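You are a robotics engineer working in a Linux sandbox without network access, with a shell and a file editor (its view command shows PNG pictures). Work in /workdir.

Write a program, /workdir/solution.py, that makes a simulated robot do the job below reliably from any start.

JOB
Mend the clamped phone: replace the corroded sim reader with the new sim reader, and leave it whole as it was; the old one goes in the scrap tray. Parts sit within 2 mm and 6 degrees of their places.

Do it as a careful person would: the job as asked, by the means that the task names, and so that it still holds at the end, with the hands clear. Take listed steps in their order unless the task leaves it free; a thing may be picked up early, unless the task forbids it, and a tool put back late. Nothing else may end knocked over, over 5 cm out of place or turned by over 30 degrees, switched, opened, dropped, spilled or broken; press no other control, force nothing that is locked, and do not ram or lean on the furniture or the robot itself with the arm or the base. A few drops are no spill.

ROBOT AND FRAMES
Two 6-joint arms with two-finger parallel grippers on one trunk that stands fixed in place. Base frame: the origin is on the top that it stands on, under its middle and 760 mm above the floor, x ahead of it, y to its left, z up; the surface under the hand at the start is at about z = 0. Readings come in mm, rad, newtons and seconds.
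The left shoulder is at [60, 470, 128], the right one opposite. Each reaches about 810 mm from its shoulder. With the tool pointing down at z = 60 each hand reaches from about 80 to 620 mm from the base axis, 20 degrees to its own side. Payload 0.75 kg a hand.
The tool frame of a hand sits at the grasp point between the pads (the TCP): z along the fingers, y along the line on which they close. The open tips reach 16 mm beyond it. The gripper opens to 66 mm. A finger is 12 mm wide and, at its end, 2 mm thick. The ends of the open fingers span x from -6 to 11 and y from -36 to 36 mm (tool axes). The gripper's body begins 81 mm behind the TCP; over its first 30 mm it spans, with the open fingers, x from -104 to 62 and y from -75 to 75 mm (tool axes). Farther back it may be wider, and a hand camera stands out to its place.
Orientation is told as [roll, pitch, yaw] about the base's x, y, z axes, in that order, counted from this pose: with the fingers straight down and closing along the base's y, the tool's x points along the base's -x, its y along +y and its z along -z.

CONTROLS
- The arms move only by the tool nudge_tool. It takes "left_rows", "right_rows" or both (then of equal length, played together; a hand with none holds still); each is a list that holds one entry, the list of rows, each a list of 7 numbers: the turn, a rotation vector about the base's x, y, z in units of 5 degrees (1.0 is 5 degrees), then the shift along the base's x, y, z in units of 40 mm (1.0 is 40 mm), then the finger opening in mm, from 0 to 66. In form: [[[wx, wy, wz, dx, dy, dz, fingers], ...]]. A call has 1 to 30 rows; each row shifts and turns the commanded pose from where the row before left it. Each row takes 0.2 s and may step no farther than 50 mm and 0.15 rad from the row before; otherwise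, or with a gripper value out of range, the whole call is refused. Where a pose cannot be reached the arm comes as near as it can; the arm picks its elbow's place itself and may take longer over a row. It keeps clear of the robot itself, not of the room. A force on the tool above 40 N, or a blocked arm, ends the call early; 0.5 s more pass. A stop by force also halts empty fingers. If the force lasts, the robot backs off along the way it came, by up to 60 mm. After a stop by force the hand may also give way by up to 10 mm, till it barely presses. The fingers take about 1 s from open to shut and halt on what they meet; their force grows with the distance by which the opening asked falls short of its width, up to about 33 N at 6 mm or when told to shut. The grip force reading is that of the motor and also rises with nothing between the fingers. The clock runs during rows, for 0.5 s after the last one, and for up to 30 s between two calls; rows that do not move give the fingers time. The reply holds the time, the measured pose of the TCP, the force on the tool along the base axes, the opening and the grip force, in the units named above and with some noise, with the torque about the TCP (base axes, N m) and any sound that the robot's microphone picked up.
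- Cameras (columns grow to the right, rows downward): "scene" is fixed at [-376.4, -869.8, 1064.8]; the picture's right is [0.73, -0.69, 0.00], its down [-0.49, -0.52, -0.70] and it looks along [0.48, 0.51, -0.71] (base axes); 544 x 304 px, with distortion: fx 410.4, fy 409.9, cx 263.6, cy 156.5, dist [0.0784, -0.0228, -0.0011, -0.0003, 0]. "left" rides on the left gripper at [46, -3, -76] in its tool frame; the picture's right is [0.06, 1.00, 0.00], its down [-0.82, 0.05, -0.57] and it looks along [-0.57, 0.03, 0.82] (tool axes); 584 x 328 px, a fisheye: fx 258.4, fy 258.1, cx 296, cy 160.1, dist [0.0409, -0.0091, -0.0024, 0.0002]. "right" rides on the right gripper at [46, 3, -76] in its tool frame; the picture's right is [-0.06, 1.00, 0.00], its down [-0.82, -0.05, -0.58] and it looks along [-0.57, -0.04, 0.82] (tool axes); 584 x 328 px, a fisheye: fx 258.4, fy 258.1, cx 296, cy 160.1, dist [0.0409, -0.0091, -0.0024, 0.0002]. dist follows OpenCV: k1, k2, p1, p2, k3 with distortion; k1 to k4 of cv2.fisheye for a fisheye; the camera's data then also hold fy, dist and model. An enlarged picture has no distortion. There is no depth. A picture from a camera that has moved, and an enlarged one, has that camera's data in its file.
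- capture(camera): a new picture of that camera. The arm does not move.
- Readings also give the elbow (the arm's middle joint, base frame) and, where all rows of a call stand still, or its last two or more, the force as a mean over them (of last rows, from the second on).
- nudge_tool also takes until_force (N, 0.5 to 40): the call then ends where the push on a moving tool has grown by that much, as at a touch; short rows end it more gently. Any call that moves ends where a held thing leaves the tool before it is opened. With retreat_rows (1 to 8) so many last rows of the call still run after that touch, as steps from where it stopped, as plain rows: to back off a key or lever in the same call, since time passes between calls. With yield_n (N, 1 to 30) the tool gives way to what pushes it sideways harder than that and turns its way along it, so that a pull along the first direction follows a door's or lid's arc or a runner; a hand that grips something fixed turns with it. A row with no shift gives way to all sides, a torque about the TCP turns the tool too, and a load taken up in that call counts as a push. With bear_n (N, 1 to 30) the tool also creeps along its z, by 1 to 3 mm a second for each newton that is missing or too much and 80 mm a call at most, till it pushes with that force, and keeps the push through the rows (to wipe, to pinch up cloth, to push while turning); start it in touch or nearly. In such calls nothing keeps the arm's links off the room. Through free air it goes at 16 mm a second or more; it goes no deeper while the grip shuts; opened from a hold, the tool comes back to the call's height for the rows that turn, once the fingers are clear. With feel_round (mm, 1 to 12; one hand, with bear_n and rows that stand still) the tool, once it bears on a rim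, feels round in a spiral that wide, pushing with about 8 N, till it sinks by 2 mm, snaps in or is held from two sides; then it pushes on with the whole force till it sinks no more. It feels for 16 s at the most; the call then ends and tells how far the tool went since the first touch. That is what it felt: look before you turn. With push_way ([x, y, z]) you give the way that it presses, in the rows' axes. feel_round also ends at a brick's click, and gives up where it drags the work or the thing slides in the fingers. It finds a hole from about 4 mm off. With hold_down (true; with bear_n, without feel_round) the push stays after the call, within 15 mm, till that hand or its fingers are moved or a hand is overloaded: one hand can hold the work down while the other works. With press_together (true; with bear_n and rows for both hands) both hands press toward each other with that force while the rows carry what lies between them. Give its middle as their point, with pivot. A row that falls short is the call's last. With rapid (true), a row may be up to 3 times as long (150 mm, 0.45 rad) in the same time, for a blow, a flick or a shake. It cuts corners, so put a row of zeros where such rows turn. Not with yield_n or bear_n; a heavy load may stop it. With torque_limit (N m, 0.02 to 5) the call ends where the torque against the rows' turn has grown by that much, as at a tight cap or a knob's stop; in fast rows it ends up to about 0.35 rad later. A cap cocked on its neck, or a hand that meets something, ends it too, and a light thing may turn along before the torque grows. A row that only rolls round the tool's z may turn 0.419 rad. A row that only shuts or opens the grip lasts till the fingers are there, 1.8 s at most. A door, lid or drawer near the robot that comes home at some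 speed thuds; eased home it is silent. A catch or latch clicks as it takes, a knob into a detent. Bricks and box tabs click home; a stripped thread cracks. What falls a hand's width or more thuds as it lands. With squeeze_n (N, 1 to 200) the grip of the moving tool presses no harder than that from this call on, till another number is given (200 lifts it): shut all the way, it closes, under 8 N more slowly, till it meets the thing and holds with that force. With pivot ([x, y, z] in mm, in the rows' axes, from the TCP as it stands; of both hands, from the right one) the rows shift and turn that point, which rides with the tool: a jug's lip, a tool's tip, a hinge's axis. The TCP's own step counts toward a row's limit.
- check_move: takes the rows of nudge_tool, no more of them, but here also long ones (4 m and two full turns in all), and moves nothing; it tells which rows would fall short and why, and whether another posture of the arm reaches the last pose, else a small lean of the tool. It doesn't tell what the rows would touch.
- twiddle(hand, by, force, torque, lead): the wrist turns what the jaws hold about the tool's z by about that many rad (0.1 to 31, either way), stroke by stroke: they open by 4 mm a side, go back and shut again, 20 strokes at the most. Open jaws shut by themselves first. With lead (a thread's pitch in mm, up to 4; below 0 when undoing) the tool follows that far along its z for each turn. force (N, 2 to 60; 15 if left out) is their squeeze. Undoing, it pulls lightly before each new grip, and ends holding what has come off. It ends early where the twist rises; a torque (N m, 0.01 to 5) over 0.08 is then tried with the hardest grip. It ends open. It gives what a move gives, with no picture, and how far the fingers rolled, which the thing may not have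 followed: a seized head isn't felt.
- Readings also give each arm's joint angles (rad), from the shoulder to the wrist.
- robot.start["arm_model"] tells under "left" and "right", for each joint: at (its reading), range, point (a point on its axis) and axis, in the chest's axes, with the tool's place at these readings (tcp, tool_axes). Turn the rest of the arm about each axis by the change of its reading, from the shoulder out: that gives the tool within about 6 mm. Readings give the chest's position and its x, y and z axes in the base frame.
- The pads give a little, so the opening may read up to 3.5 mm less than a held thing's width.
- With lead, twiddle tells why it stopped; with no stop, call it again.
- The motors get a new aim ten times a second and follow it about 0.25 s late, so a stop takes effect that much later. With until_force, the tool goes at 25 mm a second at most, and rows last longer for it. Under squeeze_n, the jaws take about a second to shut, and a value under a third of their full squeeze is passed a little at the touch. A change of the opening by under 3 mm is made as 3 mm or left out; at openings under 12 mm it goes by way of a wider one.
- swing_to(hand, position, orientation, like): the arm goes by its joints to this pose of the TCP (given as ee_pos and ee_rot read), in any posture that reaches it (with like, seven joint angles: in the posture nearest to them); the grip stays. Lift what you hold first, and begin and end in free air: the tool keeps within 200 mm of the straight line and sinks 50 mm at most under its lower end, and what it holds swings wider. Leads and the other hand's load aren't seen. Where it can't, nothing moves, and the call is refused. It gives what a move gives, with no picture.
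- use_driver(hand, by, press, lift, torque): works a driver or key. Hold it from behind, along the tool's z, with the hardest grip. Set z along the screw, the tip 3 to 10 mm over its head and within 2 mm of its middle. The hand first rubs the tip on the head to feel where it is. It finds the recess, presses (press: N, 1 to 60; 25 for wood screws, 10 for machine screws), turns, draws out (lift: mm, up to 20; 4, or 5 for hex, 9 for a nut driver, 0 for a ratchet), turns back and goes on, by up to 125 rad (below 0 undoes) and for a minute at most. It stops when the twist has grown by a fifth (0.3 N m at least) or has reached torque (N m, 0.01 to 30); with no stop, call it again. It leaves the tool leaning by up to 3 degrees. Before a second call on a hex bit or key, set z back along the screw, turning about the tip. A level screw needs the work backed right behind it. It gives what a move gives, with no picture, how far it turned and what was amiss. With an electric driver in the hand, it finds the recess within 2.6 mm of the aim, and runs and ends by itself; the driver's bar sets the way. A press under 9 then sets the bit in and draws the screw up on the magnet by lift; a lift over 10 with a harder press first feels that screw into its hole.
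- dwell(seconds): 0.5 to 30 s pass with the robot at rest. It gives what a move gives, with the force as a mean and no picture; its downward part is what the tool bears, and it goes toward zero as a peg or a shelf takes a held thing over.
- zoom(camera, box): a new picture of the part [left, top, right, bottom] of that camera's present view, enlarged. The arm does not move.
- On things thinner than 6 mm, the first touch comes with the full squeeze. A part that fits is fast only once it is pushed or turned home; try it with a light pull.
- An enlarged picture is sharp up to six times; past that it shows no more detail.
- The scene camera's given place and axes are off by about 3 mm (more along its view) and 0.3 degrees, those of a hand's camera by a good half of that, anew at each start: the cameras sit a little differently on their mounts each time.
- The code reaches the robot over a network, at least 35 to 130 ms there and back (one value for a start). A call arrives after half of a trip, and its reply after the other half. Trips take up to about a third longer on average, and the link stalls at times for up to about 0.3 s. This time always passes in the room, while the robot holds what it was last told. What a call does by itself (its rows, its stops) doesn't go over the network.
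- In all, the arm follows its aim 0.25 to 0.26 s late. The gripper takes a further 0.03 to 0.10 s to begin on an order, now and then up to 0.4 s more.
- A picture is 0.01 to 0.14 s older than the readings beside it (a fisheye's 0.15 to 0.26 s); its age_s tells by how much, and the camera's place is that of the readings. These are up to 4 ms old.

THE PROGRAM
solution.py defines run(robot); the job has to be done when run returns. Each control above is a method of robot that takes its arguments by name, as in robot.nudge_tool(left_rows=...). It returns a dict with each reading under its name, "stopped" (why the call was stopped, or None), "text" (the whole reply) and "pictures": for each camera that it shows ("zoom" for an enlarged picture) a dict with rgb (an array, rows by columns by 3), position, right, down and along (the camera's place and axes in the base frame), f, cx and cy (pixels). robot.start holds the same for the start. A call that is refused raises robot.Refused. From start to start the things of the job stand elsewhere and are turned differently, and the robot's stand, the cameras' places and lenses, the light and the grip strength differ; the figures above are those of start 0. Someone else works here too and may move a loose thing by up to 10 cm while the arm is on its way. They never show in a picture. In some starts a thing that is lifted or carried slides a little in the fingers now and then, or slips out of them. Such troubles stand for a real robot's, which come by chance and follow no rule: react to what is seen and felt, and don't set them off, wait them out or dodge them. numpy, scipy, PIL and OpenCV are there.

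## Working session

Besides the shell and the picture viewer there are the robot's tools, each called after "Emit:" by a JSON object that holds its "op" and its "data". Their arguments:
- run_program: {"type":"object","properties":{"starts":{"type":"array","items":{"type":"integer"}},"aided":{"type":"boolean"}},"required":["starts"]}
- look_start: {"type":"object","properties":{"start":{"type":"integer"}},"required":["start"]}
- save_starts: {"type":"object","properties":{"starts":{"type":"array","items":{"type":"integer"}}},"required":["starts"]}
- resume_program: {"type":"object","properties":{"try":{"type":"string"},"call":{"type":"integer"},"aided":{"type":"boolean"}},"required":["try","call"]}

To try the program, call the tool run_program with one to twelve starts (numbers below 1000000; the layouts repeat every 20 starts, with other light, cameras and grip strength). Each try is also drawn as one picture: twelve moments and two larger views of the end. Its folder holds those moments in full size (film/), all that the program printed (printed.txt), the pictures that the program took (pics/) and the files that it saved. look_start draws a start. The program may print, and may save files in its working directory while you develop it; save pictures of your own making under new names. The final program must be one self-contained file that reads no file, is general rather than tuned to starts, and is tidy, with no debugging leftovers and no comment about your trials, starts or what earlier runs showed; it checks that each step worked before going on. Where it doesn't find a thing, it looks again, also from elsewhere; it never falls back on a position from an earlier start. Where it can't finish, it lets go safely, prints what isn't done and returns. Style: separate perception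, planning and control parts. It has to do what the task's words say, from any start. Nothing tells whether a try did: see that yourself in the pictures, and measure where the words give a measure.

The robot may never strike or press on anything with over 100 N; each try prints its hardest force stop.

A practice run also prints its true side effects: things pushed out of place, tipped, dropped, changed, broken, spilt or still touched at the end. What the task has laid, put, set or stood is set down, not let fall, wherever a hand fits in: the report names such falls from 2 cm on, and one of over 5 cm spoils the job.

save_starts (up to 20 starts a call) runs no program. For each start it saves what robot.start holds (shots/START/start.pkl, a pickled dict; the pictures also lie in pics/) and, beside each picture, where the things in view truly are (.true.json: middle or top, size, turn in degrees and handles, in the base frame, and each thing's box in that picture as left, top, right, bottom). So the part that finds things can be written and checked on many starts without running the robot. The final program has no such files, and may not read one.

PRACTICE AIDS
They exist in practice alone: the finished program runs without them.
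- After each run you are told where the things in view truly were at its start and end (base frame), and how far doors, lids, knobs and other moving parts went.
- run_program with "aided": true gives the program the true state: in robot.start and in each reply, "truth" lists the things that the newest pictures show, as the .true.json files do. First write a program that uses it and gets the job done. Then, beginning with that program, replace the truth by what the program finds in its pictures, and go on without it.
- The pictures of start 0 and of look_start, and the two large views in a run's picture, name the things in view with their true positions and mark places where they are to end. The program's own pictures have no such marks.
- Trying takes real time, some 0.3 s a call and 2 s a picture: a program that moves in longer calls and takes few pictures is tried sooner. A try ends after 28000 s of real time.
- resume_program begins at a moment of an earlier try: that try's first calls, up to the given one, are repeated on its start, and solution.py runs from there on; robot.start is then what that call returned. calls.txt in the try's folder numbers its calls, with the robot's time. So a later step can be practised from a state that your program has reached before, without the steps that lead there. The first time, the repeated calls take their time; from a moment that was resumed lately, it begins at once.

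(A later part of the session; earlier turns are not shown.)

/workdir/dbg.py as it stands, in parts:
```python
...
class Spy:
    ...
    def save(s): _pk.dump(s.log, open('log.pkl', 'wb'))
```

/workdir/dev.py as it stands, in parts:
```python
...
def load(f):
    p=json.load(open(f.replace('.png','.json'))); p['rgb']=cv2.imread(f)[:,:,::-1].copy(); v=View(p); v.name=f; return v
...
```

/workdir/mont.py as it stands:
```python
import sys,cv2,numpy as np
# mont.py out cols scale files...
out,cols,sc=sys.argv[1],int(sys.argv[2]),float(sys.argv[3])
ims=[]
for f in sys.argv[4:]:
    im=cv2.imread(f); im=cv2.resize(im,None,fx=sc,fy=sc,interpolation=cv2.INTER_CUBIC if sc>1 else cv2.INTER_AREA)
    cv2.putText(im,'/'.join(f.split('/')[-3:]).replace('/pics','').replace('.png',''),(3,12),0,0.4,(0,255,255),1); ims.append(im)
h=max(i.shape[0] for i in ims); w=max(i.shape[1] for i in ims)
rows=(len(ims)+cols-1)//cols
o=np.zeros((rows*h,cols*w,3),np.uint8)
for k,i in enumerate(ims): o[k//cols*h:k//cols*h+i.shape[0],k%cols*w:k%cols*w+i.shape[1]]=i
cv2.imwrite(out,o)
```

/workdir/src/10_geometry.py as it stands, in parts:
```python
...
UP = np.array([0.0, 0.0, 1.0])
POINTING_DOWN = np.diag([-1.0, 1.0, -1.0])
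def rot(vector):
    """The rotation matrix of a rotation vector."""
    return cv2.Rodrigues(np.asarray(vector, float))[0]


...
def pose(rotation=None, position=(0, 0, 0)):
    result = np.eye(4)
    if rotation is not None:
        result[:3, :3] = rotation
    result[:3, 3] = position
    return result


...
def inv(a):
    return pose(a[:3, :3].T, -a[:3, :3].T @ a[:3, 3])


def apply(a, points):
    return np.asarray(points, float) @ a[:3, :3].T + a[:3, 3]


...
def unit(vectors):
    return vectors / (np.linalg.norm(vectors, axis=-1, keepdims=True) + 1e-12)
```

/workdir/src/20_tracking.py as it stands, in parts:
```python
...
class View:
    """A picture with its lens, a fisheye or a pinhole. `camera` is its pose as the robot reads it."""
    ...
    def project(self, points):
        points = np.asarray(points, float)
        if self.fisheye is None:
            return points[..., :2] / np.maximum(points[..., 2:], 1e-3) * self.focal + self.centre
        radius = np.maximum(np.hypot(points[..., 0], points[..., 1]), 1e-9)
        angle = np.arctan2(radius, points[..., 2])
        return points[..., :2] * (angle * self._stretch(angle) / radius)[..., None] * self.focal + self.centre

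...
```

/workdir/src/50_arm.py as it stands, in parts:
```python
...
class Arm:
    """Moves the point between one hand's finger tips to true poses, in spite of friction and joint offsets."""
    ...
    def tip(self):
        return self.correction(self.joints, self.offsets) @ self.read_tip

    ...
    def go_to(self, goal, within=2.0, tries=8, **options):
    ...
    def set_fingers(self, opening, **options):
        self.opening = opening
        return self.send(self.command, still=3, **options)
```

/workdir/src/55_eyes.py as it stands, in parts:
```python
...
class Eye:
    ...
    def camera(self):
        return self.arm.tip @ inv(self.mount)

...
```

```bash
cd /workdir && cat src/50_arm.py src/55_eyes.py dbg.py exp.py dev.py build.sh
```

```text
# ======================================================================================================
# Control: one arm
# ======================================================================================================

TIP = shift(4, 0, 16)
OPEN = 66.0
TURNING_JOINTS = [0, 1, 3, 4, 5, 6]
DEAD_BAND = np.array([3.5, 16.0, 4.0, 1.5, 1.5, 2.0]) * 1e-3
SHOULDER = 1


class Chain:
    """An arm's kinematics as the robot tells them, from its joints to the point between the finger tips."""

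    def __init__(self, start, side):
        model = start["arm_model"][side]
        chest = pose(np.array(start["chest axes"]).T, start["chest position"])
        self.rest = np.array(model["at"])[TURNING_JOINTS]
        self.points = apply(chest, model["point"])[TURNING_JOINTS]
        self.axes = unit(np.array(model["axis"])[TURNING_JOINTS] @ chest[:3, :3].T)
        axes = Rotation.from_matrix(np.array(model["tool_axes"]).T).as_matrix()
        self.rest_tip = chest @ pose(axes, model["tcp"]) @ TIP

    def _links(self, joints):
        links = [np.eye(4)]
        for axis, point, angle in zip(self.axes, self.points, joints - self.rest):
            turn = rot(axis * angle)
            links.append(links[-1] @ pose(turn, point - turn @ point))
        return links

    def forward(self, joints):
        return self._links(joints)[-1] @ self.rest_tip

    def jacobian(self, joints):
        links = self._links(joints)
        tip = (links[-1] @ self.rest_tip)[:3, 3]
        axes = np.array([link[:3, :3] @ axis for link, axis in zip(links, self.axes)])
        points = np.array([apply(link, point) for link, point in zip(links, self.points)])
        return np.vstack([np.cross(axes, tip - points).T, axes.T])

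    def inverse(self, goal, joints):
        joints, weights = np.array(joints), np.array([1, 1, 1, 200, 200, 200.0])
        for _ in range(60):
            miss = gap(goal, self.forward(joints)) * weights
            if np.linalg.norm(miss) < 1e-3:
                break
            slope = self.jacobian(joints) * weights[:, None]
            step = np.linalg.solve(slope.T @ slope + np.eye(6), slope.T @ miss)
            joints += step * min(1, 0.3 / np.abs(step).max())
        return joints


class Arm:
    """Moves the point between one hand's finger tips to true poses, in spite of friction and joint offsets."""

    def __init__(self, robot, side):
        self.robot, self.side = robot, side
        self.chain = Chain(robot.start, side)
        self.reading = robot.start
        self.offsets = np.zeros(6)
        self.command = pose(POINTING_DOWN, self.read("ee_pos")) @ TIP
        self.slack = np.zeros(6)
        self.opening = OPEN

    def read(self, name):
        return np.array(self.reading[f"{self.side}_{name}"])

    @property
    def read_tip(self):
        return pose(Rotation.from_euler("xyz", self.read("ee_rot")).as_matrix() @ POINTING_DOWN,
                    self.read("ee_pos")) @ TIP

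    @property
    def joints(self):
        """The joint readings, refined by the finer reading of the pose."""
        coarse = self.read("joint angles")[TURNING_JOINTS]
        weights = 1 / np.array([0.2] * 3 + [4e-4] * 3)
        slope = self.chain.jacobian(coarse) * weights[:, None]
        miss = gap(self.read_tip, self.chain.forward(coarse)) * weights
        return coarse + np.linalg.solve(slope.T @ slope + np.eye(6) / 6e-4 ** 2, slope.T @ miss)

    def correction(self, joints, offsets):
        """What turns a pose that is read at these joint readings into the true one."""
        return self.chain.forward(joints + offsets) @ inv(self.chain.forward(joints))

    @property
    def tip(self):
        return self.correction(self.joints, self.offsets) @ self.read_tip

    def send(self, command, row_mm=30.0, still=0, **options):
        """Takes the commanded pose along a straight line to a new one. Tells why it was stopped, if it was."""
        step = gap(command @ inv(TIP), self.command @ inv(TIP))
        count = int(max(1, np.ceil(np.linalg.norm(step[:3]) / row_mm), np.ceil(np.linalg.norm(step[3:]) / 0.14)))
        row = [*np.degrees(step[3:]) / 5 / count, *step[:3] / 40 / count, self.opening]
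        rows = [[float(v) for v in row]] * count + [[0, 0, 0, 0, 0, 0, float(self.opening)]] * still
        joints = self.joints
        before = self.chain.inverse(self.command, joints) - joints
        for first in range(0, len(rows), 30):
            self.reading = self.robot.nudge_tool(**{f"{self.side}_rows": [rows[first:first + 30]]}, **options)
            if self.reading["stopped"]:
                break
        self.command = self.read_tip if "now the measured one" in self.reading["text"] else command
        joints = self.joints
        after = self.chain.inverse(self.command, joints) - joints
        travel = self.chain.inverse(self.command, joints) - self.chain.inverse(command @ inv(pose()) , joints)
        self.slack = np.clip(self.slack + after - before, -DEAD_BAND, DEAD_BAND)
        return self.reading["stopped"]

    def step_to(self, goal, **options):
        """One move toward a true pose, which takes up the slack of every joint that has to turn."""
        joints = self.joints
        miss = gap(goal, self.tip)
        if np.linalg.norm(miss[:3]) > 12 or np.linalg.norm(miss[3:]) > 0.06:
            turn = self.chain.inverse(goal, joints + self.offsets) - joints - self.offsets
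        else:
            weights = np.array([1, 1, 1, 30, 30, 100.0])
            slope = self.chain.jacobian(joints + self.offsets) * weights[:, None]
            cost = np.full(6, 10.0) ** 2
            turn = np.linalg.solve(slope.T @ slope + np.diag(cost), slope.T @ (miss * weights))
            cost[SHOULDER] = 1e12
            without = np.linalg.solve(slope.T @ slope + np.diag(cost), slope.T @ (miss * weights))
            if np.linalg.norm(miss * weights - slope @ without) < 0.35:
                turn = without
        wanted = DEAD_BAND * np.clip(turn / 1e-3, -1, 1)
        aim = self.chain.inverse(self.command, joints) + turn + wanted - self.slack
        stopped = self.send(self.chain.forward(aim), **options)
        far = np.abs(self.joints - joints) > 0.02
        self.slack[far] = (DEAD_BAND * np.sign(turn))[far]
        return stopped

    def go_to(self, goal, within=2.0, tries=8, **options):
        for _ in range(tries):
            self.step_to(goal, **options)
            miss = gap(goal, self.tip)
            trace('   go', self.side, miss[:3], np.degrees(miss[3:]), self.slack * 1e3)
            if np.linalg.norm(miss[:3]) < within and np.linalg.norm(miss[3:]) < 0.015 + within * 0.005:
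                return True
        return False

    def set_fingers(self, opening, **options):
        self.opening = opening
        return self.send(self.command, still=3, **options)


# ======================================================================================================
# Perception: the hand cameras, and the arms' calibration
# ======================================================================================================

OFFSET_SPREAD = np.radians([1.0, 1.0, 1.0, 2.5, 2.5, 2.5])


def box_corners(half_x, half_y, foot, top):
    return np.array([(x, y, z) for x in (-half_x, half_x) for y in (-half_y, half_y) for z in (foot, top)], float)


class Eye:
    """The camera on one hand. `mount` is the true pose of the finger tips in its frame."""

    def __init__(self, arm):
        self.arm = arm
        self.lens = View(arm.robot.start["pictures"][arm.side])
        self.read_mount = inv(self.lens.camera) @ arm.read_tip
        self.mount = self.read_mount

    @property
    def camera(self):
        return self.arm.tip @ inv(self.mount)

    def camera_of(self, view, offsets=None):
        """The true pose from which a picture was taken."""
        offsets = self.arm.offsets if offsets is None else offsets
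        return self.arm.correction(view.joints, offsets) @ view.camera @ self.read_mount @ inv(self.mount)

    def _view(self, picture, fingers):
        view = View(picture)
        view.joints = self.arm.joints
        if fingers:
            for body in finger_bodies(float(self.arm.read("gripper_width"))):
                view.cover(apply(self.mount, body))
        return view

    def wide(self):
        return self._view(self.arm.robot.capture(camera=self.arm.side)["pictures"][self.arm.side], True)

    def close_up(self, points, margin=4, fingers=True):
        """An enlarged picture of the given points of the room."""
        pixels = self.lens.project(apply(inv(self.camera), points))
        low = np.clip(pixels.min(0) - margin, 0, self.lens.size - 30)
        high = np.clip(pixels.max(0) + margin, low + 30, self.lens.size)
        reply = self.arm.robot.zoom(camera=self.arm.side, box=[float(v) for v in (*low, *high)])
        return self._view(reply["pictures"]["zoom"], fingers)

    def find_fingers(self):
        opening = float(self.arm.read("gripper_width"))
        edges = finger_edges(opening)
        view = self.close_up(apply(self.arm.tip, box_corners(14, opening / 2 + 10, -12, 3)), fingers=False)
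        match = match_edges(view, self.read_mount, lambda eye, fine: edges, [2, 2, 2, 0.002, 0.002, 0.002],
                            (36, 28, 20, 12, 8, 4, 3))
        trace('fingers', self.arm.side, to_step(inv(self.read_mount) @ match.pose), match.share)
        if match.share > 0.75:
            self.mount = match.pose
        return match.share > 0.75


class Survey:
    """Finds the phone's place and both arms' joint offsets from all the pictures of the phone so far."""

    def __init__(self):
        self.place = None
        self.sightings = []

    @property
    def phone(self):
        return flat_pose(self.place[0], self.place[1], 0, self.place[2])

    def add(self, eye, view, match):
        floor = np.diag(np.square([0.3, 0.3, 0.3, 0.002, 0.002, 0.002]))
        covariance = np.linalg.inv(match.information + np.eye(6) * 1e-6) + floor
        self.sightings.append((eye, view, match.pose, np.linalg.cholesky(np.linalg.inv(covariance)).T))
        if self.place is None:
            seen = eye.camera_of(view) @ match.pose
            self.place = np.array([seen[0, 3], seen[1, 3], yaw_of(seen)])
        self._solve()

    def _solve(self):
        arms = list({sighting[0].arm: None for sighting in self.sightings})

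        def misses(unknowns):
            phone = flat_pose(unknowns[0], unknowns[1], 0, unknowns[2])
            offsets = dict(zip(arms, unknowns[3:].reshape(-1, 6)))
            parts = [weights @ to_step(inv(eye.camera_of(view, offsets[eye.arm]) @ seen) @ phone)
                     for eye, view, seen, weights in self.sightings]
            return np.concatenate(parts + [offset / OFFSET_SPREAD for offset in offsets.values()])

        unknowns = np.concatenate([self.place] + [arm.offsets for arm in arms])
        for _ in range(3):
            miss = misses(unknowns)
            slope = np.array([(misses(unknowns + probe) - miss) / 1e-5 for probe in np.eye(len(unknowns)) * 1e-5]).T
            unknowns = unknowns - np.linalg.lstsq(slope, miss, rcond=None)[0]
        self.place = unknowns[:3]
        for arm, offsets in zip(arms, unknowns[3:].reshape(-1, 6)):
            arm.offsets = offsets


np.set_printoptions(precision=2, suppress=True, linewidth=200)
import pickle as _pk
def trace(*a):
    print(*[round(float(v), 2) if isinstance(v, (float, np.floating)) else v for v in a], flush=True)
class Spy:
    def __init__(s, robot): s.r = robot; s.start = robot.start; s.Refused = robot.Refused; s.n = 0; s.log = []
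    def __getattr__(s, name):
        def f(**k):
            r = getattr(s.r, name)(**k); s.n += 1
            s.log.append((name, k, {a: b for a, b in r.items() if a != 'pictures'}))
            extra = [l for l in r['text'].split('\n') if not l.startswith(('left_', 'right_', 'chest', 'clock', 'left joints', 'right joints'))]
            if name in ('zoom', 'capture'): print('  [%d %s]' % (s.n, name))
            elif extra or r['stopped']: print('  [%d t=%.0f]' % (s.n, r.get('clock', 0)), r['stopped'], extra)
            return r
        return f
    def save(s): _pk.dump(s.log, open('log.pkl', 'wb'))
def grip_pose(part,z,turn,lean=0.0,x=0.0):
    return part@shift(x,0,z)@pose(rot(UP*turn)@POINTING_DOWN)@pose(rot([0,lean,0]))
def truth(r,keys=('cover','batt','sim')):
    for t in r.get('truth',[]):
        if any(k in t['name'] for k in keys): print('   TRUTH',t)
def setup(robot):
    arms={s:Arm(robot,s) for s in('left','right')}; eyes={s:Eye(a) for s,a in arms.items()}
    return arms,eyes,Survey()
def look_phone(eye,sv,guess,model,reaches=(30,30,20,12,8,6,4,3)):
    v=eye.close_up(apply(guess,box_corners(80,39,10,38)),margin=8)
    m=match_edges(v,inv(eye.camera_of(v))@guess,model,[20,20,20,.1,.1,.1],reaches)
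    seen=eye.camera_of(v)@m.pose
    trace('phone',m.agreeing,m.share,gap(seen,guess)[:3],np.degrees(gap(seen,guess)[3:]))
    if m.share>.7: sv.add(eye,v,m); trace('  survey',sv.place,np.degrees(eye.arm.offsets))
    return v,m
def run(robot):
    robot=Spy(robot); arms,eyes,sv=setup(robot); R=arms['right']; E=eyes['right']; L=arms['left']
    L.go_to(flat_pose(290,230,180,0)@pose(POINTING_DOWN),within=20)
    PH=flat_pose(293,10,0,-np.pi/2)
    R.go_to(grip_pose(PH,130,np.pi,x=45),within=10,still=2)
    E.find_fingers()
    v=E.wide(); c=v.rgb; m=((c[...,0]-c[...,1])>0.5*c[...,0])&((c[...,0]-c[...,2])>0.5*c[...,0])&(c[...,1]<c[...,2]+0.15*c[...,0])&(c[...,0]>70)
    n,lab,st,_=cv2.connectedComponentsWithStats(m.astype(np.uint8)); k=1+st[1:,4].argmax()
    ys,xs=np.nonzero(lab==k); C=E.camera_of(v); d=v.rays(np.c_[xs,ys])@C[:3,:3].T; W=C[:3,3]+d*((35-C[2,3])/d[:,2:])
    (cx,cy),(w,h),a=cv2.minAreaRect(W[:,:2].astype(np.float32)); a=np.radians(a+(90 if h>w else 0))
    if np.sin(a)>0: a+=np.pi
    look_phone(E,sv,flat_pose(cx,cy,0,a),closed_phone_edges)
    R.go_to(grip_pose(sv.phone,90,np.pi,x=25),within=3,still=2); look_phone(E,sv,sv.phone,closed_phone_edges,(20,12,8,6,4,3))
    R.go_to(grip_pose(sv.phone,48,np.pi),within=.5,still=1); look_phone(E,sv,sv.phone,closed_phone_edges,(12,8,6,4,3))
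    R.go_to(grip_pose(sv.phone,36,np.pi),within=.7,row_mm=8)
    R.go_to(grip_pose(sv.phone,27.5,np.pi),within=.5,row_mm=5)
    look_phone(E,sv,sv.phone,closed_phone_edges,(12,8,6,4,3))
    R.set_fingers(0); trace('grip',R.read('gripper_width'),R.read('finger_force'),R.tip[:3,3],R.read('contact_force'))
    look_phone(E,sv,sv.phone,closed_phone_edges,(12,8,6,4,3))
    for i in range(16):
        R.send(shift(0,0,3)@R.command,still=2); trace('pull',R.tip[:3,3],R.read('contact_force'),R.read('gripper_width'))
        if R.tip[2,3]>45: break
    E.wide()
    R.go_to(grip_pose(sv.phone,60,np.pi),within=3); E.wide(); truth(robot.log[-1][2])
    R.go_to(grip_pose(flat_pose(190,-20,0,-np.pi/2),60,np.pi),within=3); E.wide()
    for z in (20,10,6,3): R.go_to(grip_pose(flat_pose(190,-20,0,-np.pi/2),z,np.pi),within=1.5,tries=3,row_mm=8); trace('down',R.tip[:3,3],R.read('contact_force'))
    R.set_fingers(62); E.wide(); truth(robot.log[-1][2])
    R.go_to(grip_pose(flat_pose(190,-20,0,-np.pi/2),70,np.pi),within=5); R.set_fingers(66)
    for z,x,t in [(110,25,0),(70,10,0),(70,10,.8),(70,10,-.8),(70,0,-1.57)]:
        R.go_to(grip_pose(sv.phone@pose(rot(UP*t)),z,np.pi,x=x),within=3,still=2); E.close_up(apply(sv.phone,box_corners(80,39,10,38))); truth(robot.log[-1][2])
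    robot.save()
import glob,json,pickle,os
for _f in sorted(glob.glob('/workdir/src/[0-9]*.py')): exec(compile(open(_f).read(),_f,'exec'))
np.set_printoptions(precision=2,suppress=True,linewidth=200)
def load(f):
    p=json.load(open(f.replace('.png','.json'))); p['rgb']=cv2.imread(f)[:,:,::-1].copy(); v=View(p); v.name=f; return v
def draw(v,T,model,sc=1.0,im=None):
    if im is None:
        im=v.rgb[:,:,::-1].astype(np.uint8).copy(); cs,_=cv2.findContours(v.blind,cv2.RETR_LIST,cv2.CHAIN_APPROX_SIMPLE); cv2.drawContours(im,cs,-1,(255,255,0),1)
        im=cv2.resize(im,None,fx=sc,fy=sc,interpolation=cv2.INTER_CUBIC)
    e=model(inv(T)[:3,3],True); f,n,ok,iv=find_edges(v,T,e,3); u=v.project(apply(T,e.points)); g=ok&(np.abs(((f-u)*n).sum(1))<1.5)
    for p,a,b,c in zip(u,g,ok,iv):
        if c: cv2.circle(im,tuple(int(k*16) for k in (p+.5)*sc-.5),20,(0,255,0) if a else (0,255,255) if b else (255,0,255),-1,cv2.LINE_AA,4)
    return im
def tile(ims,cols,out='pics/a.png',sc=1):
    h=max(i.shape[0] for i in ims);w=max(i.shape[1] for i in ims)
    ims=[cv2.copyMakeBorder(i,0,h-i.shape[0],0,w-i.shape[1],0) for i in ims]
    ims=list(ims)+[np.zeros_like(ims[0])]*(-len(ims)%cols)
    o=np.vstack([np.hstack(ims[i:i+cols]) for i in range(0,len(ims),cols)])
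    cv2.imwrite(out,o if sc==1 else cv2.resize(o,None,fx=sc,fy=sc,interpolation=cv2.INTER_AREA))
def on_plane_(v,C,uv,z):
    d=v.rays(uv)@C[:3,:3].T; return C[:3,3]+d*((z-C[2,3])/d[...,2])[...,None]
def bundle(vs,Ts,models,D,keys,reaches=(8,5,3,3),spread=np.array([20,20,20,.1,.1,.1])):
    """models[i](eye,fine,D) must give the same samples for nearby D (visibility from frozen D0)"""
    nk=len(keys); sc=np.array([1,1,1,.01,.01,.01])
    if callable(models): models=[models]*len(vs)
    for reach in reaches:
        obs=[]
        for v,T,m in zip(vs,Ts,models):
            eye=inv(T)[:3,3]; e=m(eye,reach<=4,D); f,n,ok,_=find_edges(v,T,e,reach)
            dP=[]
            for k in keys:
                for st in (1e-5,-1e-5,1e-8):
                    e2=m(eye,reach<=4,{**D,k:D[k]+st})
                    if len(e2)==len(e): break
                dP.append((e2.points-e.points)/st)
            obs.append((e.points[ok],np.array(dP)[:,ok],f[ok],n[ok]))
        def fn(x): return np.concatenate([((f-v.project(apply(T@from_step(x[nk+6*i:][:6]*sc),P+np.tensordot(x[:nk],dP,1))))*n).sum(1) for i,(v,T,(P,dP,f,n)) in enumerate(zip(vs,Ts,obs))])
        x=np.zeros(nk+6*len(vs)); cnt=np.cumsum([0]+[len(o[0]) for o in obs]); pr=np.r_[np.full(nk,1e-3),np.tile(.25*(sc/spread)**2,len(vs))]
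        for it in range(6):
            r=fn(x); J=np.zeros((len(r),len(x)))
            for k in range(nk): e=np.zeros(len(x)); e[k]=1e-3; J[:,k]=(fn(x+e)-r)/1e-3
            for k in range(6):
                e=np.zeros(len(x)); e[nk+k::6]=1e-3; d=(fn(x+e)-r)/1e-3
                for i in range(len(vs)): J[cnt[i]:cnt[i+1],nk+6*i+k]=d[cnt[i]:cnt[i+1]]
            w=1/(1+(r/max(reach/4,.6))**2); H=J.T@(J*w[:,None])+np.diag(pr); x=x-np.linalg.solve(H,J.T@(w*r)+pr*x)
        for k,d in zip(keys,x): D[k]=float(D[k]+d)
        Ts=[T@from_step(x[nk+6*i:][:6]*sc) for i,T in enumerate(Ts)]
    sd=np.sqrt(np.diag(np.linalg.inv(H)))*0.4
    print(', '.join('%s=%.2f(%.2f)'%(k,D[k],s) for k,s in zip(keys,sd)),'med res %.3f'%np.median(np.abs(r)))
    return Ts
#!/bin/bash
# build.sh [main.py]: debug build
cd /workdir; cat src/[0-9]*.py dbg.py "$@" > solution.py
```

View /workdir/runs/008_start0/film.png

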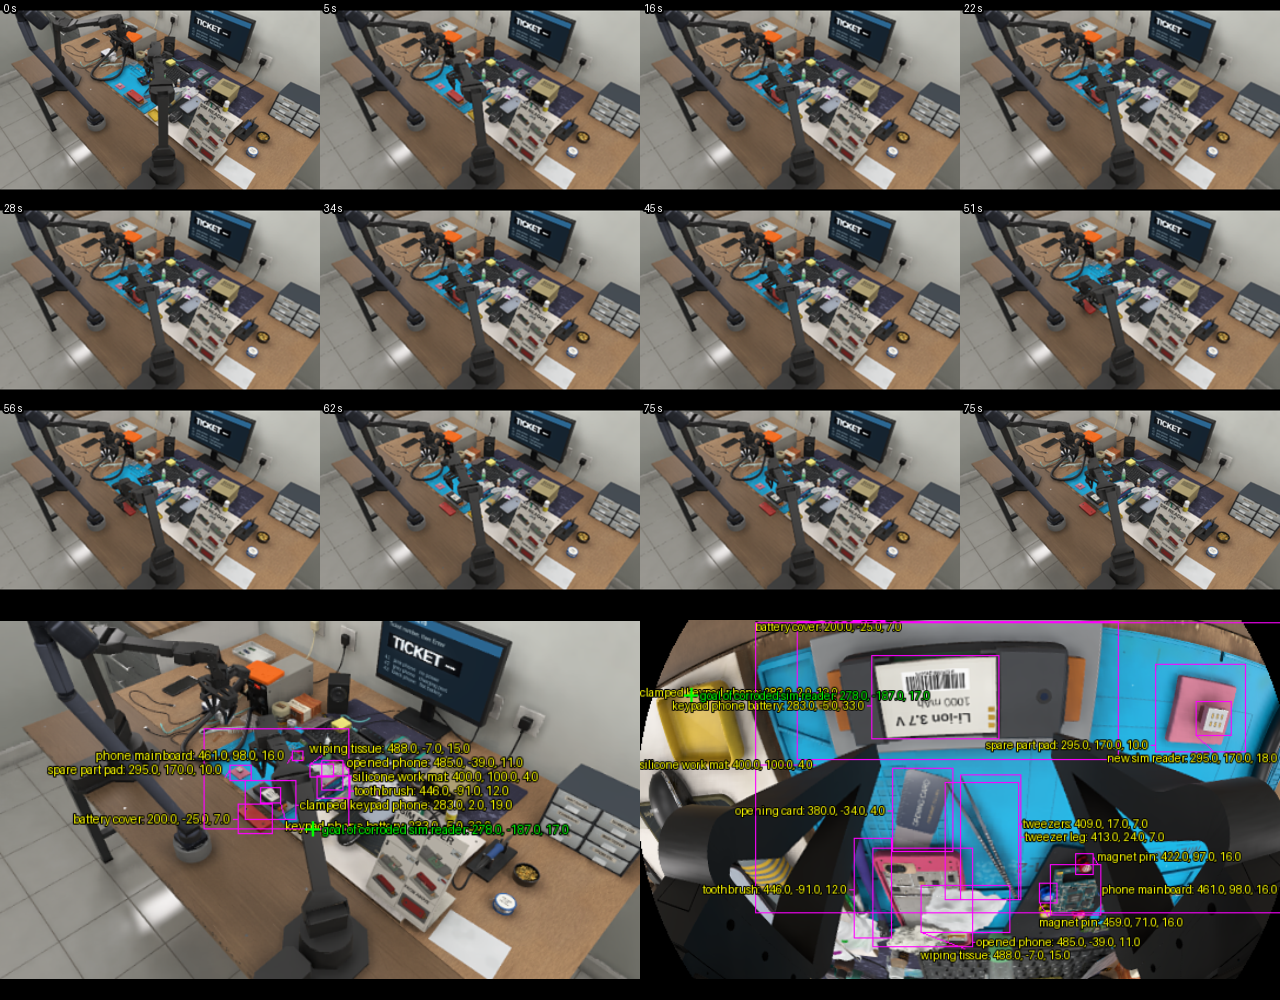

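```bash
cd /workdir && python3 mont.py pics/a.png 2 1.3 runs/008_start0/pics/0{48,58,62,70}_right.png && python3 mont.py pics/b.png 3 1 runs/008_start0/pics/0{33,78,81,84,87,90}_zoom.png; cat runs/008_start0/calls.txt | head -80 | tr '\n' ';'
```

```text
1 1.4 s nudge_tool;2 4.8 s nudge_tool;3 4.8 s zoom;4 4.9 s capture;5 5.0 s zoom;6 6.5 s nudge_tool;7 6.6 s zoom;8 7.8 s nudge_tool;9 8.8 s nudge_tool;10 9.8 s nudge_tool;11 10.8 s nudge_tool;12 11.8 s nudge_tool;13 12.7 s nudge_tool;14 13.7 s nudge_tool;15 14.7 s nudge_tool;16 14.8 s zoom;17 16.0 s nudge_tool;18 17.0 s nudge_tool;19 18.0 s nudge_tool;20 18.8 s nudge_tool;21 19.6 s nudge_tool;22 20.7 s nudge_tool;23 22.1 s nudge_tool;24 22.9 s nudge_tool;25 23.6 s nudge_tool;26 24.4 s nudge_tool;27 24.5 s zoom;28 26.3 s nudge_tool;29 26.4 s zoom;30 27.7 s nudge_tool;31 28.9 s nudge_tool;32 30.1 s nudge_tool;33 31.3 s nudge_tool;34 32.4 s nudge_tool;35 33.6 s nudge_tool;36 34.8 s nudge_tool;37 36.0 s nudge_tool;38 37.2 s nudge_tool;39 38.4 s nudge_tool;40 39.5 s nudge_tool;41 39.6 s capture;42 40.4 s nudge_tool;43 41.2 s nudge_tool;44 42.2 s nudge_tool;45 43.0 s nudge_tool;46 43.8 s nudge_tool;47 44.8 s nudge_tool;48 45.8 s nudge_tool;49 46.5 s nudge_tool;50 46.6 s capture;51 47.5 s nudge_tool;52 48.9 s nudge_tool;53 49.7 s nudge_tool;54 49.8 s capture;55 51.4 s nudge_tool;56 52.4 s nudge_tool;57 53.1 s nudge_tool;58 53.9 s nudge_tool;59 54.7 s nudge_tool;60 56.3 s nudge_tool;61 56.4 s capture;62 57.6 s nudge_tool;63 59.2 s nudge_tool;64 60.9 s nudge_tool;65 62.1 s nudge_tool;66 63.3 s nudge_tool;67 63.4 s zoom;68 64.8 s nudge_tool;69 66.0 s nudge_tool;70 66.0 s zoom;71 68.2 s nudge_tool;72 68.3 s zoom;73 71.7 s nudge_tool;74 72.9 s nudge_tool;75 73.0 s zoom;76 75.2 s nudge_tool;77 75.2 s zoom;
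```

View /workdir/pics/a.png

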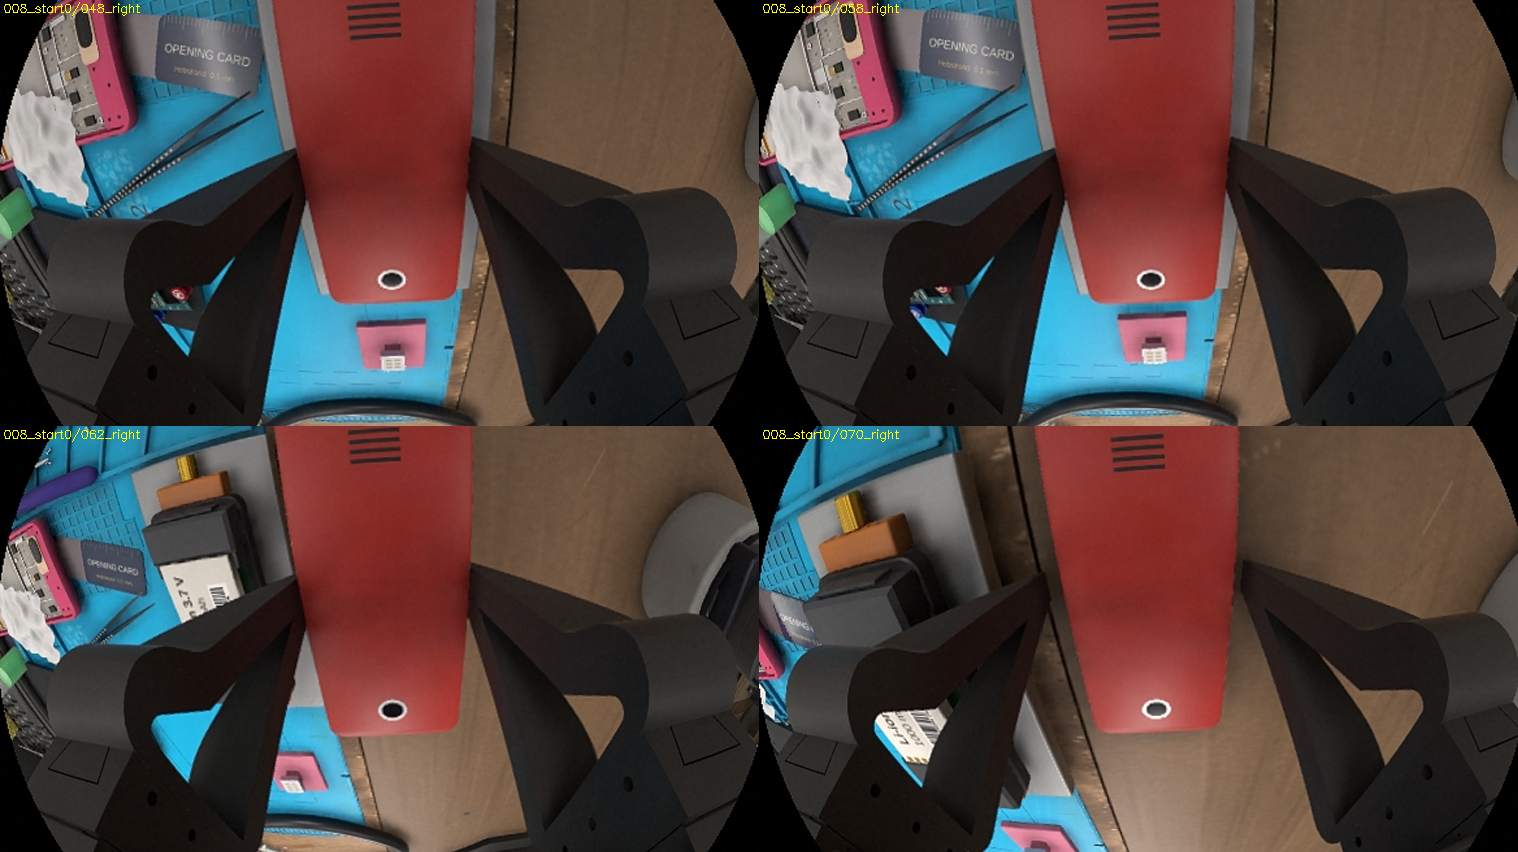

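View /workdir/pics/b.png

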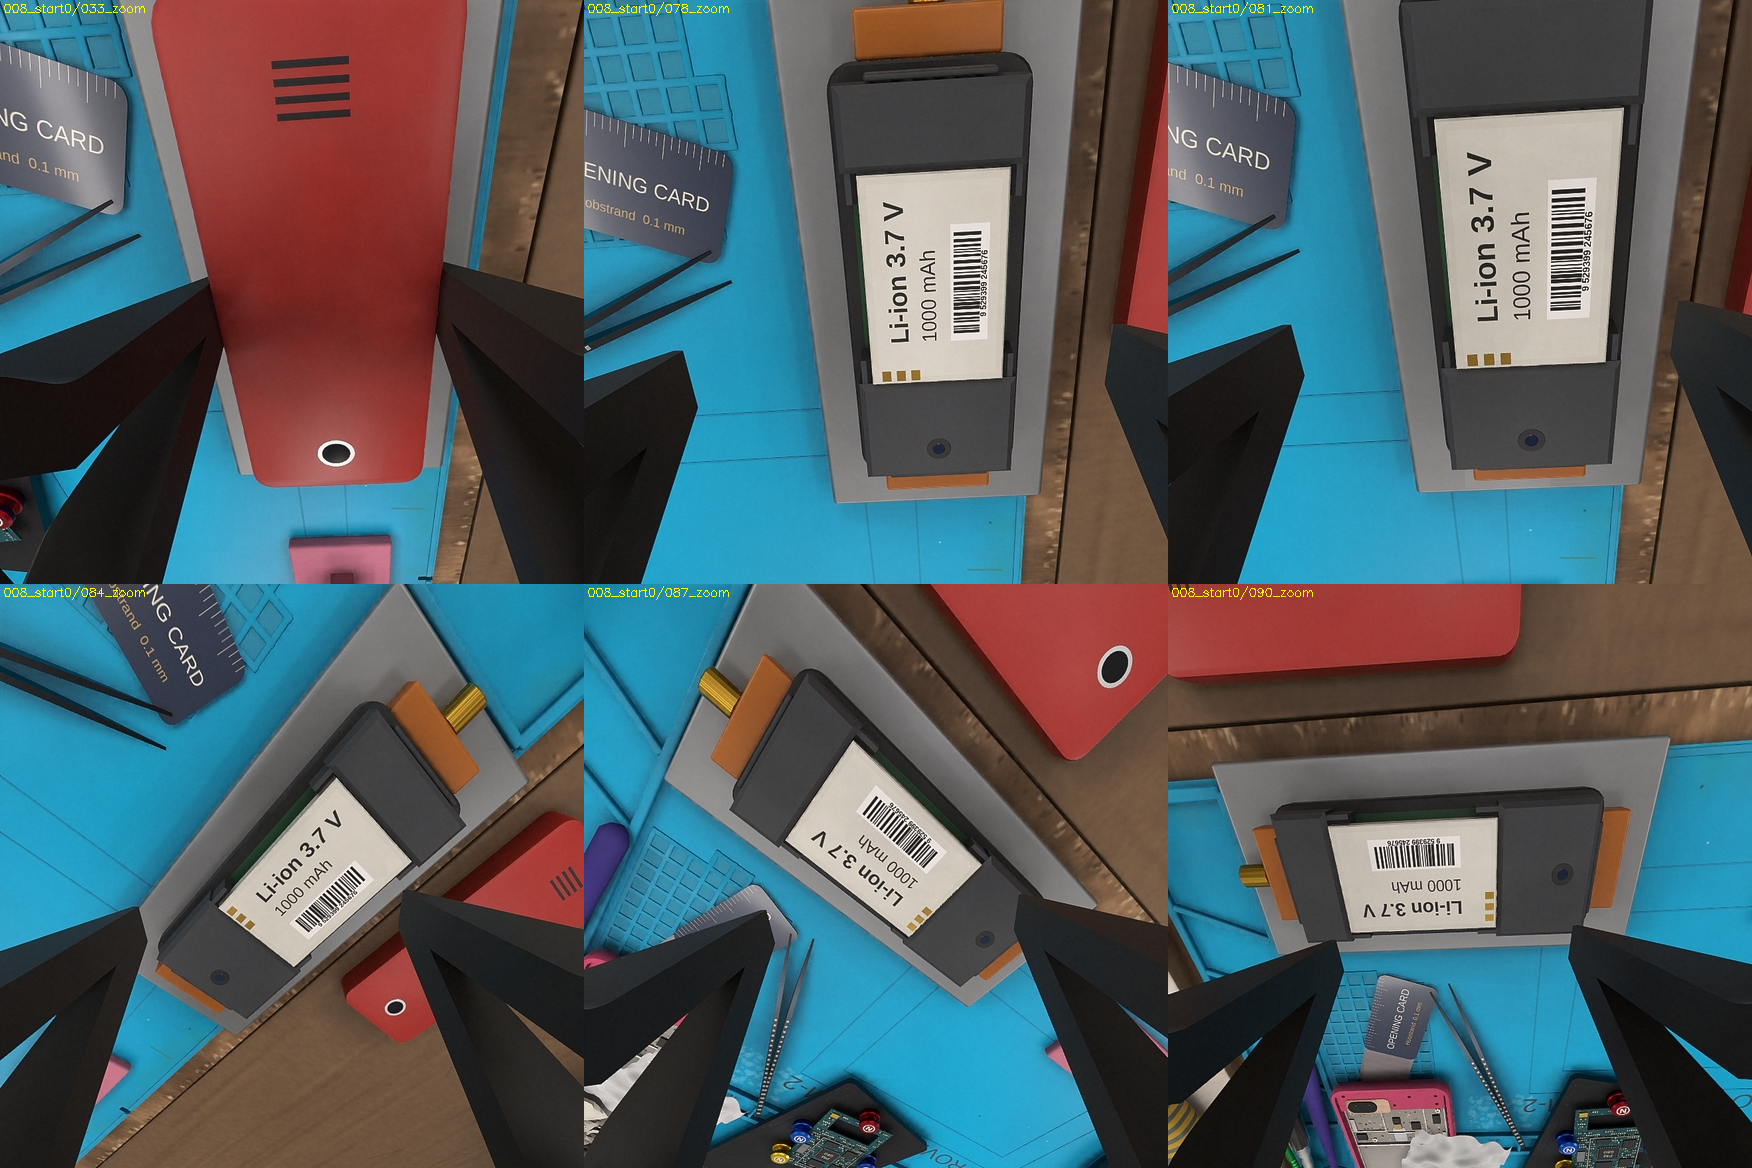

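```bash
cd /workdir && cat > an6.py <<'E'
import pickle,sys,numpy as np
np.set_printoptions(precision=2,suppress=True,linewidth=220)
L=pickle.load(open(sys.argv[1],'rb')); a,b=int(sys.argv[2]),int(sys.argv[3]); s=sys.argv[4]
for i,(n,k,r) in enumerate(L,1):
    if not a<=i<=b: continue
    if n=='nudge_tool':
        rows=np.array(k.get(s+'_rows',[[[0]*7]])[0]); d=rows[:,:6].sum(0)
        print(i,'rows',len(rows),'d',d[3:]*40,d[:3]*5,'pos',np.array(r[s+'_ee_pos']),'F',np.array(r[s+'_contact_force']),'M',np.array(r[s+'_moment']),'q',np.array(r[s+'_joint angles'])[[0,1,3,4,5,6]]*1000,r[s+'_gripper_width'],(r['stopped'] or '')[:20])
    else:
        print(i,n,[(t['name'],t['centre'],t['yaw'],t.get('tilt')) for t in r.get('truth',[]) if 'clamp' in t['name'] or 'cover' in t['name']])
E
python3 an6.py runs/008_start0/log.pkl 26 62 right
```

```text
26 rows 1 d [0.64 0.84 2.58] [ 0.13 -0.08 -0.01] pos [293.   16.1  40.6] F [-1.1 -1.  -2.9] M [ 0.25 -0.1  -0.01] q [1147.  745. 1056.  -63. 1344. -501.] 65.9 
27 zoom [('clamped keypad phone', [293.0, 10.0, 19.0], -90.0, 0), ('battery cover', [293.0, 10.0, 32.0], -90.0, 0)]
28 rows 4 d [0. 0. 0.] [0. 0. 0.] pos [293.6  15.5  40.7] F [5. 9. 0.] M [-0.07  0.16  0.  ] q [1147.  745. 1056.  -66. 1346. -503.] 46.8 
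29 zoom [('clamped keypad phone', [293.0, 10.0, 19.0], -90.0, 0), ('battery cover', [293.0, 10.0, 32.0], -90.0, 0)]
30 rows 3 d [0. 0. 3.] [0. 0. 0.] pos [293.4  15.5  40.8] F [-3.5 -6.9 -8.3] M [ 0.41 -0.11 -0.01] q [1147.  745. 1056.  -66. 1347. -499.] 46.8 
31 rows 3 d [0. 0. 3.] [0. 0. 0.] pos [292.9  14.   41.4] F [-3.4 -8.2 -9.7] M [ 0.4  -0.13 -0.02] q [1147.  745. 1052.  -66. 1358. -499.] 46.8 
32 rows 3 d [0. 0. 3.] [0. 0. 0.] pos [292.1  12.3  42.5] F [ -4.2 -11.2 -11.2] M [ 0.27 -0.09  0.04] q [1147.  745. 1049.  -66. 1370. -499.] 46.8 
33 rows 3 d [0. 0. 3.] [0. 0. 0.] pos [292.4  12.7  44.6] F [ -4.9 -11.9 -11.1] M [ 0.28 -0.13  0.  ] q [1147.  745. 1040.  -66. 1381. -499.] 46.8 
34 rows 3 d [0. 0. 3.] [0. 0. 0.] pos [292.2  12.1  45.6] F [ -4.   -8.4 -11.3] M [ 0.23 -0.1  -0.01] q [1147.  745. 1038.  -68. 1388. -501.] 46.8 
35 rows 3 d [0. 0. 3.] [0. 0. 0.] pos [292.3  12.6  48.2] F [ -4.4  -9.5 -13.1] M [ 0.23 -0.11 -0.01] q [1147.  745. 1030.  -68. 1395. -501.] 46.8 
36 rows 3 d [0. 0. 3.] [0. 0. 0.] pos [292.2  12.6  49.4] F [ -2.9  -8.1 -12.9] M [ 0.22 -0.13  0.04] q [1147.  745. 1025.  -68. 1401. -501.] 46.8 
37 rows 3 d [0. 0. 3.] [0. 0. 0.] pos [292.1  12.4  51. ] F [ -2.4  -6.5 -13.3] M [ 0.24 -0.14  0.03] q [1147.  745. 1021.  -68. 1408. -501.] 46.8 
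38 rows 3 d [0. 0. 3.] [0. 0. 0.] pos [292.   12.3  53.5] F [ -1.1  -5.9 -12.9] M [ 0.23 -0.12  0.  ] q [1147.  745. 1012.  -68. 1419. -501.] 46.8 
39 rows 3 d [0. 0. 3.] [0. 0. 0.] pos [291.6  12.7  56.4] F [ -1.8  -5.6 -14.2] M [ 0.23 -0.16  0.04] q [1148.  745. 1004.  -68. 1431. -501.] 46.8 
40 rows 3 d [0. 0. 3.] [0. 0. 0.] pos [292.5  14.2  60.7] F [ -3.9  -7.4 -12.6] M [ 0.22 -0.11  0.01] q [1148.  744.  988.  -68. 1442. -501.] 46.8 
41 capture [('clamped keypad phone', [291.0, 8.0, 40.0], -90.0, 2), ('battery cover', [291.0, 8.0, 52.0], -90.0, 2)]
42 rows 1 d [ 2.94  2.91 16.31] [ 2.1  -0.67 -0.38] pos [292.7  16.6  64.9] F [  2.    5.2 -14.9] M [-0.05 -0.11 -0.01] q [1148.  744.  974.  -63. 1447. -501.] 46.8 
43 rows 1 d [ 0.97 -0.67  9.73] [ 0.95 -0.46 -0.13] pos [293.   17.   65.2] F [ 10.3  24.  -15.1] M [-0.1  -0.13 -0.01] q [1147.  744.  976.  -61. 1443. -503.] 46.8 
44 rows 1 d [ 0.55 -1.08  9.34] [ 0.8  -0.46 -0.13] pos [293.7  15.9  62.8] F [ 1.7  1.1 -4.2] M [-0.2   0.04  0.  ] q [1147.  744.  983.  -65. 1436. -501.] 46.8 stopped in row 1 (ri
45 rows 1 d [ 0.29  1.61 28.51] [ 2.56 -1.17 -0.25] pos [293.2  15.5  62.7] F [  9.8  21.  -13.2] M [ 0.15 -0.2   0.05] q [1147.  744.  984.  -65. 1440. -501.] 46.8 
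46 rows 1 d [ 1.61  0.28 12.4 ] [ 1.22 -0.52  0.04] pos [293.1  14.3  62.4] F [  9.6  20.3 -18.8] M [ 0.15 -0.19  0.03] q [1147.  744.  986.  -65. 1443. -501.] 46.8 
47 rows 1 d [-0.8   1.43 11.79] [ 1.36 -0.66  0.04] pos [292.7  13.9  60.3] F [ 2.   0.1 -5.2] M [-0.21  0.09  0.01] q [1147.  744.  993.  -63. 1435. -501.] 46.8 stopped in row 1 (ri
48 rows 2 d [ 2.12  4.89 33.37] [ 3.38 -1.67 -0.07] pos [293.2  14.1  62.6] F [  2.4   6.4 -17.3] M [ 0.18 -0.09  0.  ] q [1147.  744.  984.  -65. 1443. -503.] 46.8 
49 rows 1 d [-0.72  0.46 10.36] [ 1.18 -0.44 -0.04] pos [293.6  15.2  64.1] F [ 12.6  26.9 -15.8] M [-0.15  0.04 -0.03] q [1147.  742.  981.  -65. 1442. -503.] 46.8 
50 capture [('clamped keypad phone', [293.0, 10.0, 43.0], -90.0, 1), ('battery cover', [293.0, 10.0, 55.0], -90.0, 1)]
51 rows 4 d [-92.98 -34.21   5.75] [ 2.01  0.17 -0.41] pos [289.3  13.2  59.4] F [-3.6 -7.4 -1.9] M [ 0.18 -0.09 -0.01] q [1154.  733. 1014.  -68. 1422. -489.] 46.8 stopped in row 2 (ri
52 rows 4 d [-88.4  -29.06  30.67] [ 4.   -0.87 -0.32] pos [206.1 -14.2  87. ] F [ 3.6 13.2 -0.3] M [-0.22  0.03 -0.01] q [1285.  457. 1400.  -61. 1262. -349.] 46.8 
53 rows 1 d [ -4.48  -5.39 -27.01] [-3.08  0.71 -0.25] pos [201.5 -18.9  73.1] F [1.4 2.4 3.6] M [-0.21  0.11  0.  ] q [1293.  469. 1429.  -65. 1246. -328.] 46.8 
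54 capture [('clamped keypad phone', [283.0, 2.0, 19.0], -91.0, 0), ('battery cover', [200.0, -25.0, 63.0], -91.0, 3)]
55 rows 5 d [  2.18  -0.08 -38.17] [0.21 0.28 0.55] pos [201.5 -18.   34.2] F [0.2 2.3 3. ] M [-0.21  0.03 -0.01] q [1293.  520. 1482.  -65. 1141. -332.] 46.8 
56 rows 2 d [-1.28  0.18 -9.41] [-0.14  0.18  0.29] pos [200.7 -17.5  25. ] F [0.7 2.7 4.9] M [-0.27  0.04  0.02] q [1292.  538. 1485.  -59. 1124. -344.] 46.8 
57 rows 1 d [1.35 0.73 2.39] [ 1.24 -0.43 -0.32] pos [202.3 -17.6  21.3] F [2.  7.3 0.5] M [-0.25 -0.03  0.01] q [1288.  538. 1497.  -59. 1101. -344.] 46.8 
58 rows 1 d [-2.43 -0.29 -3.79] [ 0.21 -0.17  0.06] pos [202.5 -18.4  18.7] F [ 3.7 11.2  3.8] M [-0.52  0.22 -0.06] q [1290.  538. 1510.  -63. 1086. -330.] 46.8 
59 rows 1 d [-1.07  0.84 -5.73] [-1.06  0.17  0.45] pos [202.1 -18.3  18.7] F [-0.3 -2.3  3.6] M [-0.05  0.11 -0.01] q [1292.  538. 1510.  -68. 1086. -330.] 46.8 
60 rows 4 d [0. 0. 0.] [0. 0. 0.] pos [202.8 -20.2  15.6] F [-0.8 -8.4  2.1] M [ 0.24 -0.04  0.01] q [1290.  545. 1508.  -70. 1094. -332.] 61.6 
61 capture [('clamped keypad phone', [283.0, 2.0, 19.0], -91.0, 0), ('battery cover', [200.0, -25.0, 7.0], -91.0, 0)]
62 rows 3 d [-0.26  4.39 81.47] [ 1.47 -0.37 -0.27] pos [199.9 -16.8  81.8] F [ 0.5  0.3 -6.6] M [ 0.15 -0.12  0.04] q [1295.  469. 1396.  -61. 1285. -340.] 61.9 
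```

```bash
cd /workdir
python3 - <<'E'
import pickle,numpy as np
s=pickle.load(open('/workdir/shots/0/start.pkl','rb'))
for k,v in s['arm_model']['right'].items(): print(k,v)
print(s['text'])
E
cat > exp.py <<'E'
def run(robot):
    robot=Spy(robot); L=Arm(robot,'left'); R=Arm(robot,'right')
    p=robot.start['pictures']['scene']; S=View(p)
    R.go_to(pose(POINTING_DOWN,(150,-250,150)),within=20)
    at=np.array([380,130,260.]); ray=unit(at-np.array([60,-60,0])-S.camera[:3,3]); z=unit(np.cross(ray,UP)); 
    for name,x in (('side',np.cross(ray,z)),('front',ray)):
        if x[2]>0: x=-x
        T=pose(np.array([x,np.cross(z,x),z]).T,at); L.go_to(T,within=3,still=2)
        for o in (66,0):
            L.set_fingers(o); c=S.project(apply(inv(S.camera),apply(L.tip,[0,0,-110])))
            robot.zoom(camera='scene',box=[c[0]-48,c[1]-48,c[0]+48,c[1]+48]); print(name,o,L.tip.round(4).tolist())
    L.go_to(pose(rot(UP*-1.57)@POINTING_DOWN,(290,250,150)),within=20)
    R.go_to(pose(rot(UP*1.57)@POINTING_DOWN,(290,0,150)),within=5)
    r=robot.check_move(left_rows=[[[0,0,0,0,-.25,0,0]]*25]); print(r['text']); print({k:v for k,v in r.items() if k!='text'})
    robot.save()
E
./build.sh exp.py
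```

```text
at [0.91909, 0.3475, 0.0, 1.12399, -0.00175, 1.68704, 0.91316]
range [[-3.05433, 3.05433], [-1.81514, 1.22173], [0.0, 0.0], [0.03491, 3.10669], [-3.05433, 3.05433], [-1.8326, 2.19911], [-3.05433, 3.05433]]
point [[60.0, -470.0, -48.0], [60.0, -470.0, 0.0], [60.0, -470.0, 0.0], [155.9, -344.3, 261.8], [276.6, -186.0, 281.6], [337.0, -106.9, 291.6], [336.1, -108.4, 186.8]]
axis [[0.0, 0.0, 1.0], [-0.795, 0.6066, 0.0], [0.0, 0.0, 0.0], [-0.795, 0.6066, 0.0], [0.6036, 0.7911, 0.0991], [-0.7949, 0.6067, -0.0017], [-0.0089, -0.0145, -0.9999]]
slides [False, False, False, False, False, False, False]
tcp [335.3, -109.8, 91.8]
tool_axes [[-1.0, -0.0049, 0.0082], [-0.005, 0.9999, -0.0145], [-0.0082, -0.0145, -0.9999]]
clock: 0.0
left_ee_pos: [318.3, 152.2, 266.7]
left_ee_rot: [0.012, 0.009, -0.004]
left_contact_force: [0.1, -0.1, 0.8]
left_moment: [0.04, -0.02, 0.02]
left_gripper_width: 65.9
left_finger_force: 0.0
left_joint angles: [0.888, 0.199, 0.0, 1.183, 0.0, 1.775, 0.883]
left_elbow: [134.0, 379.0, 410.0]
right_ee_pos: [335.3, -109.7, 220.0]
right_ee_rot: [-0.014, 0.009, 0.005]
right_contact_force: [-0.4, -0.1, 0.7]
right_moment: [-0.01, 0.03, 0.0]
right_gripper_width: 65.9
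right_finger_force: 0.0
right_joint angles: [0.92, 0.347, 0.0, 1.124, -0.002, 1.688, 0.913]
right_elbow: [156.1, -344.1, 390.0]
chest position: [0.1, -0.1, 127.9]
chest axes: [[1.0, 0.0, 0.0], [0.0, 1.0, 0.0], [0.0, 0.0, 1.0]]
```

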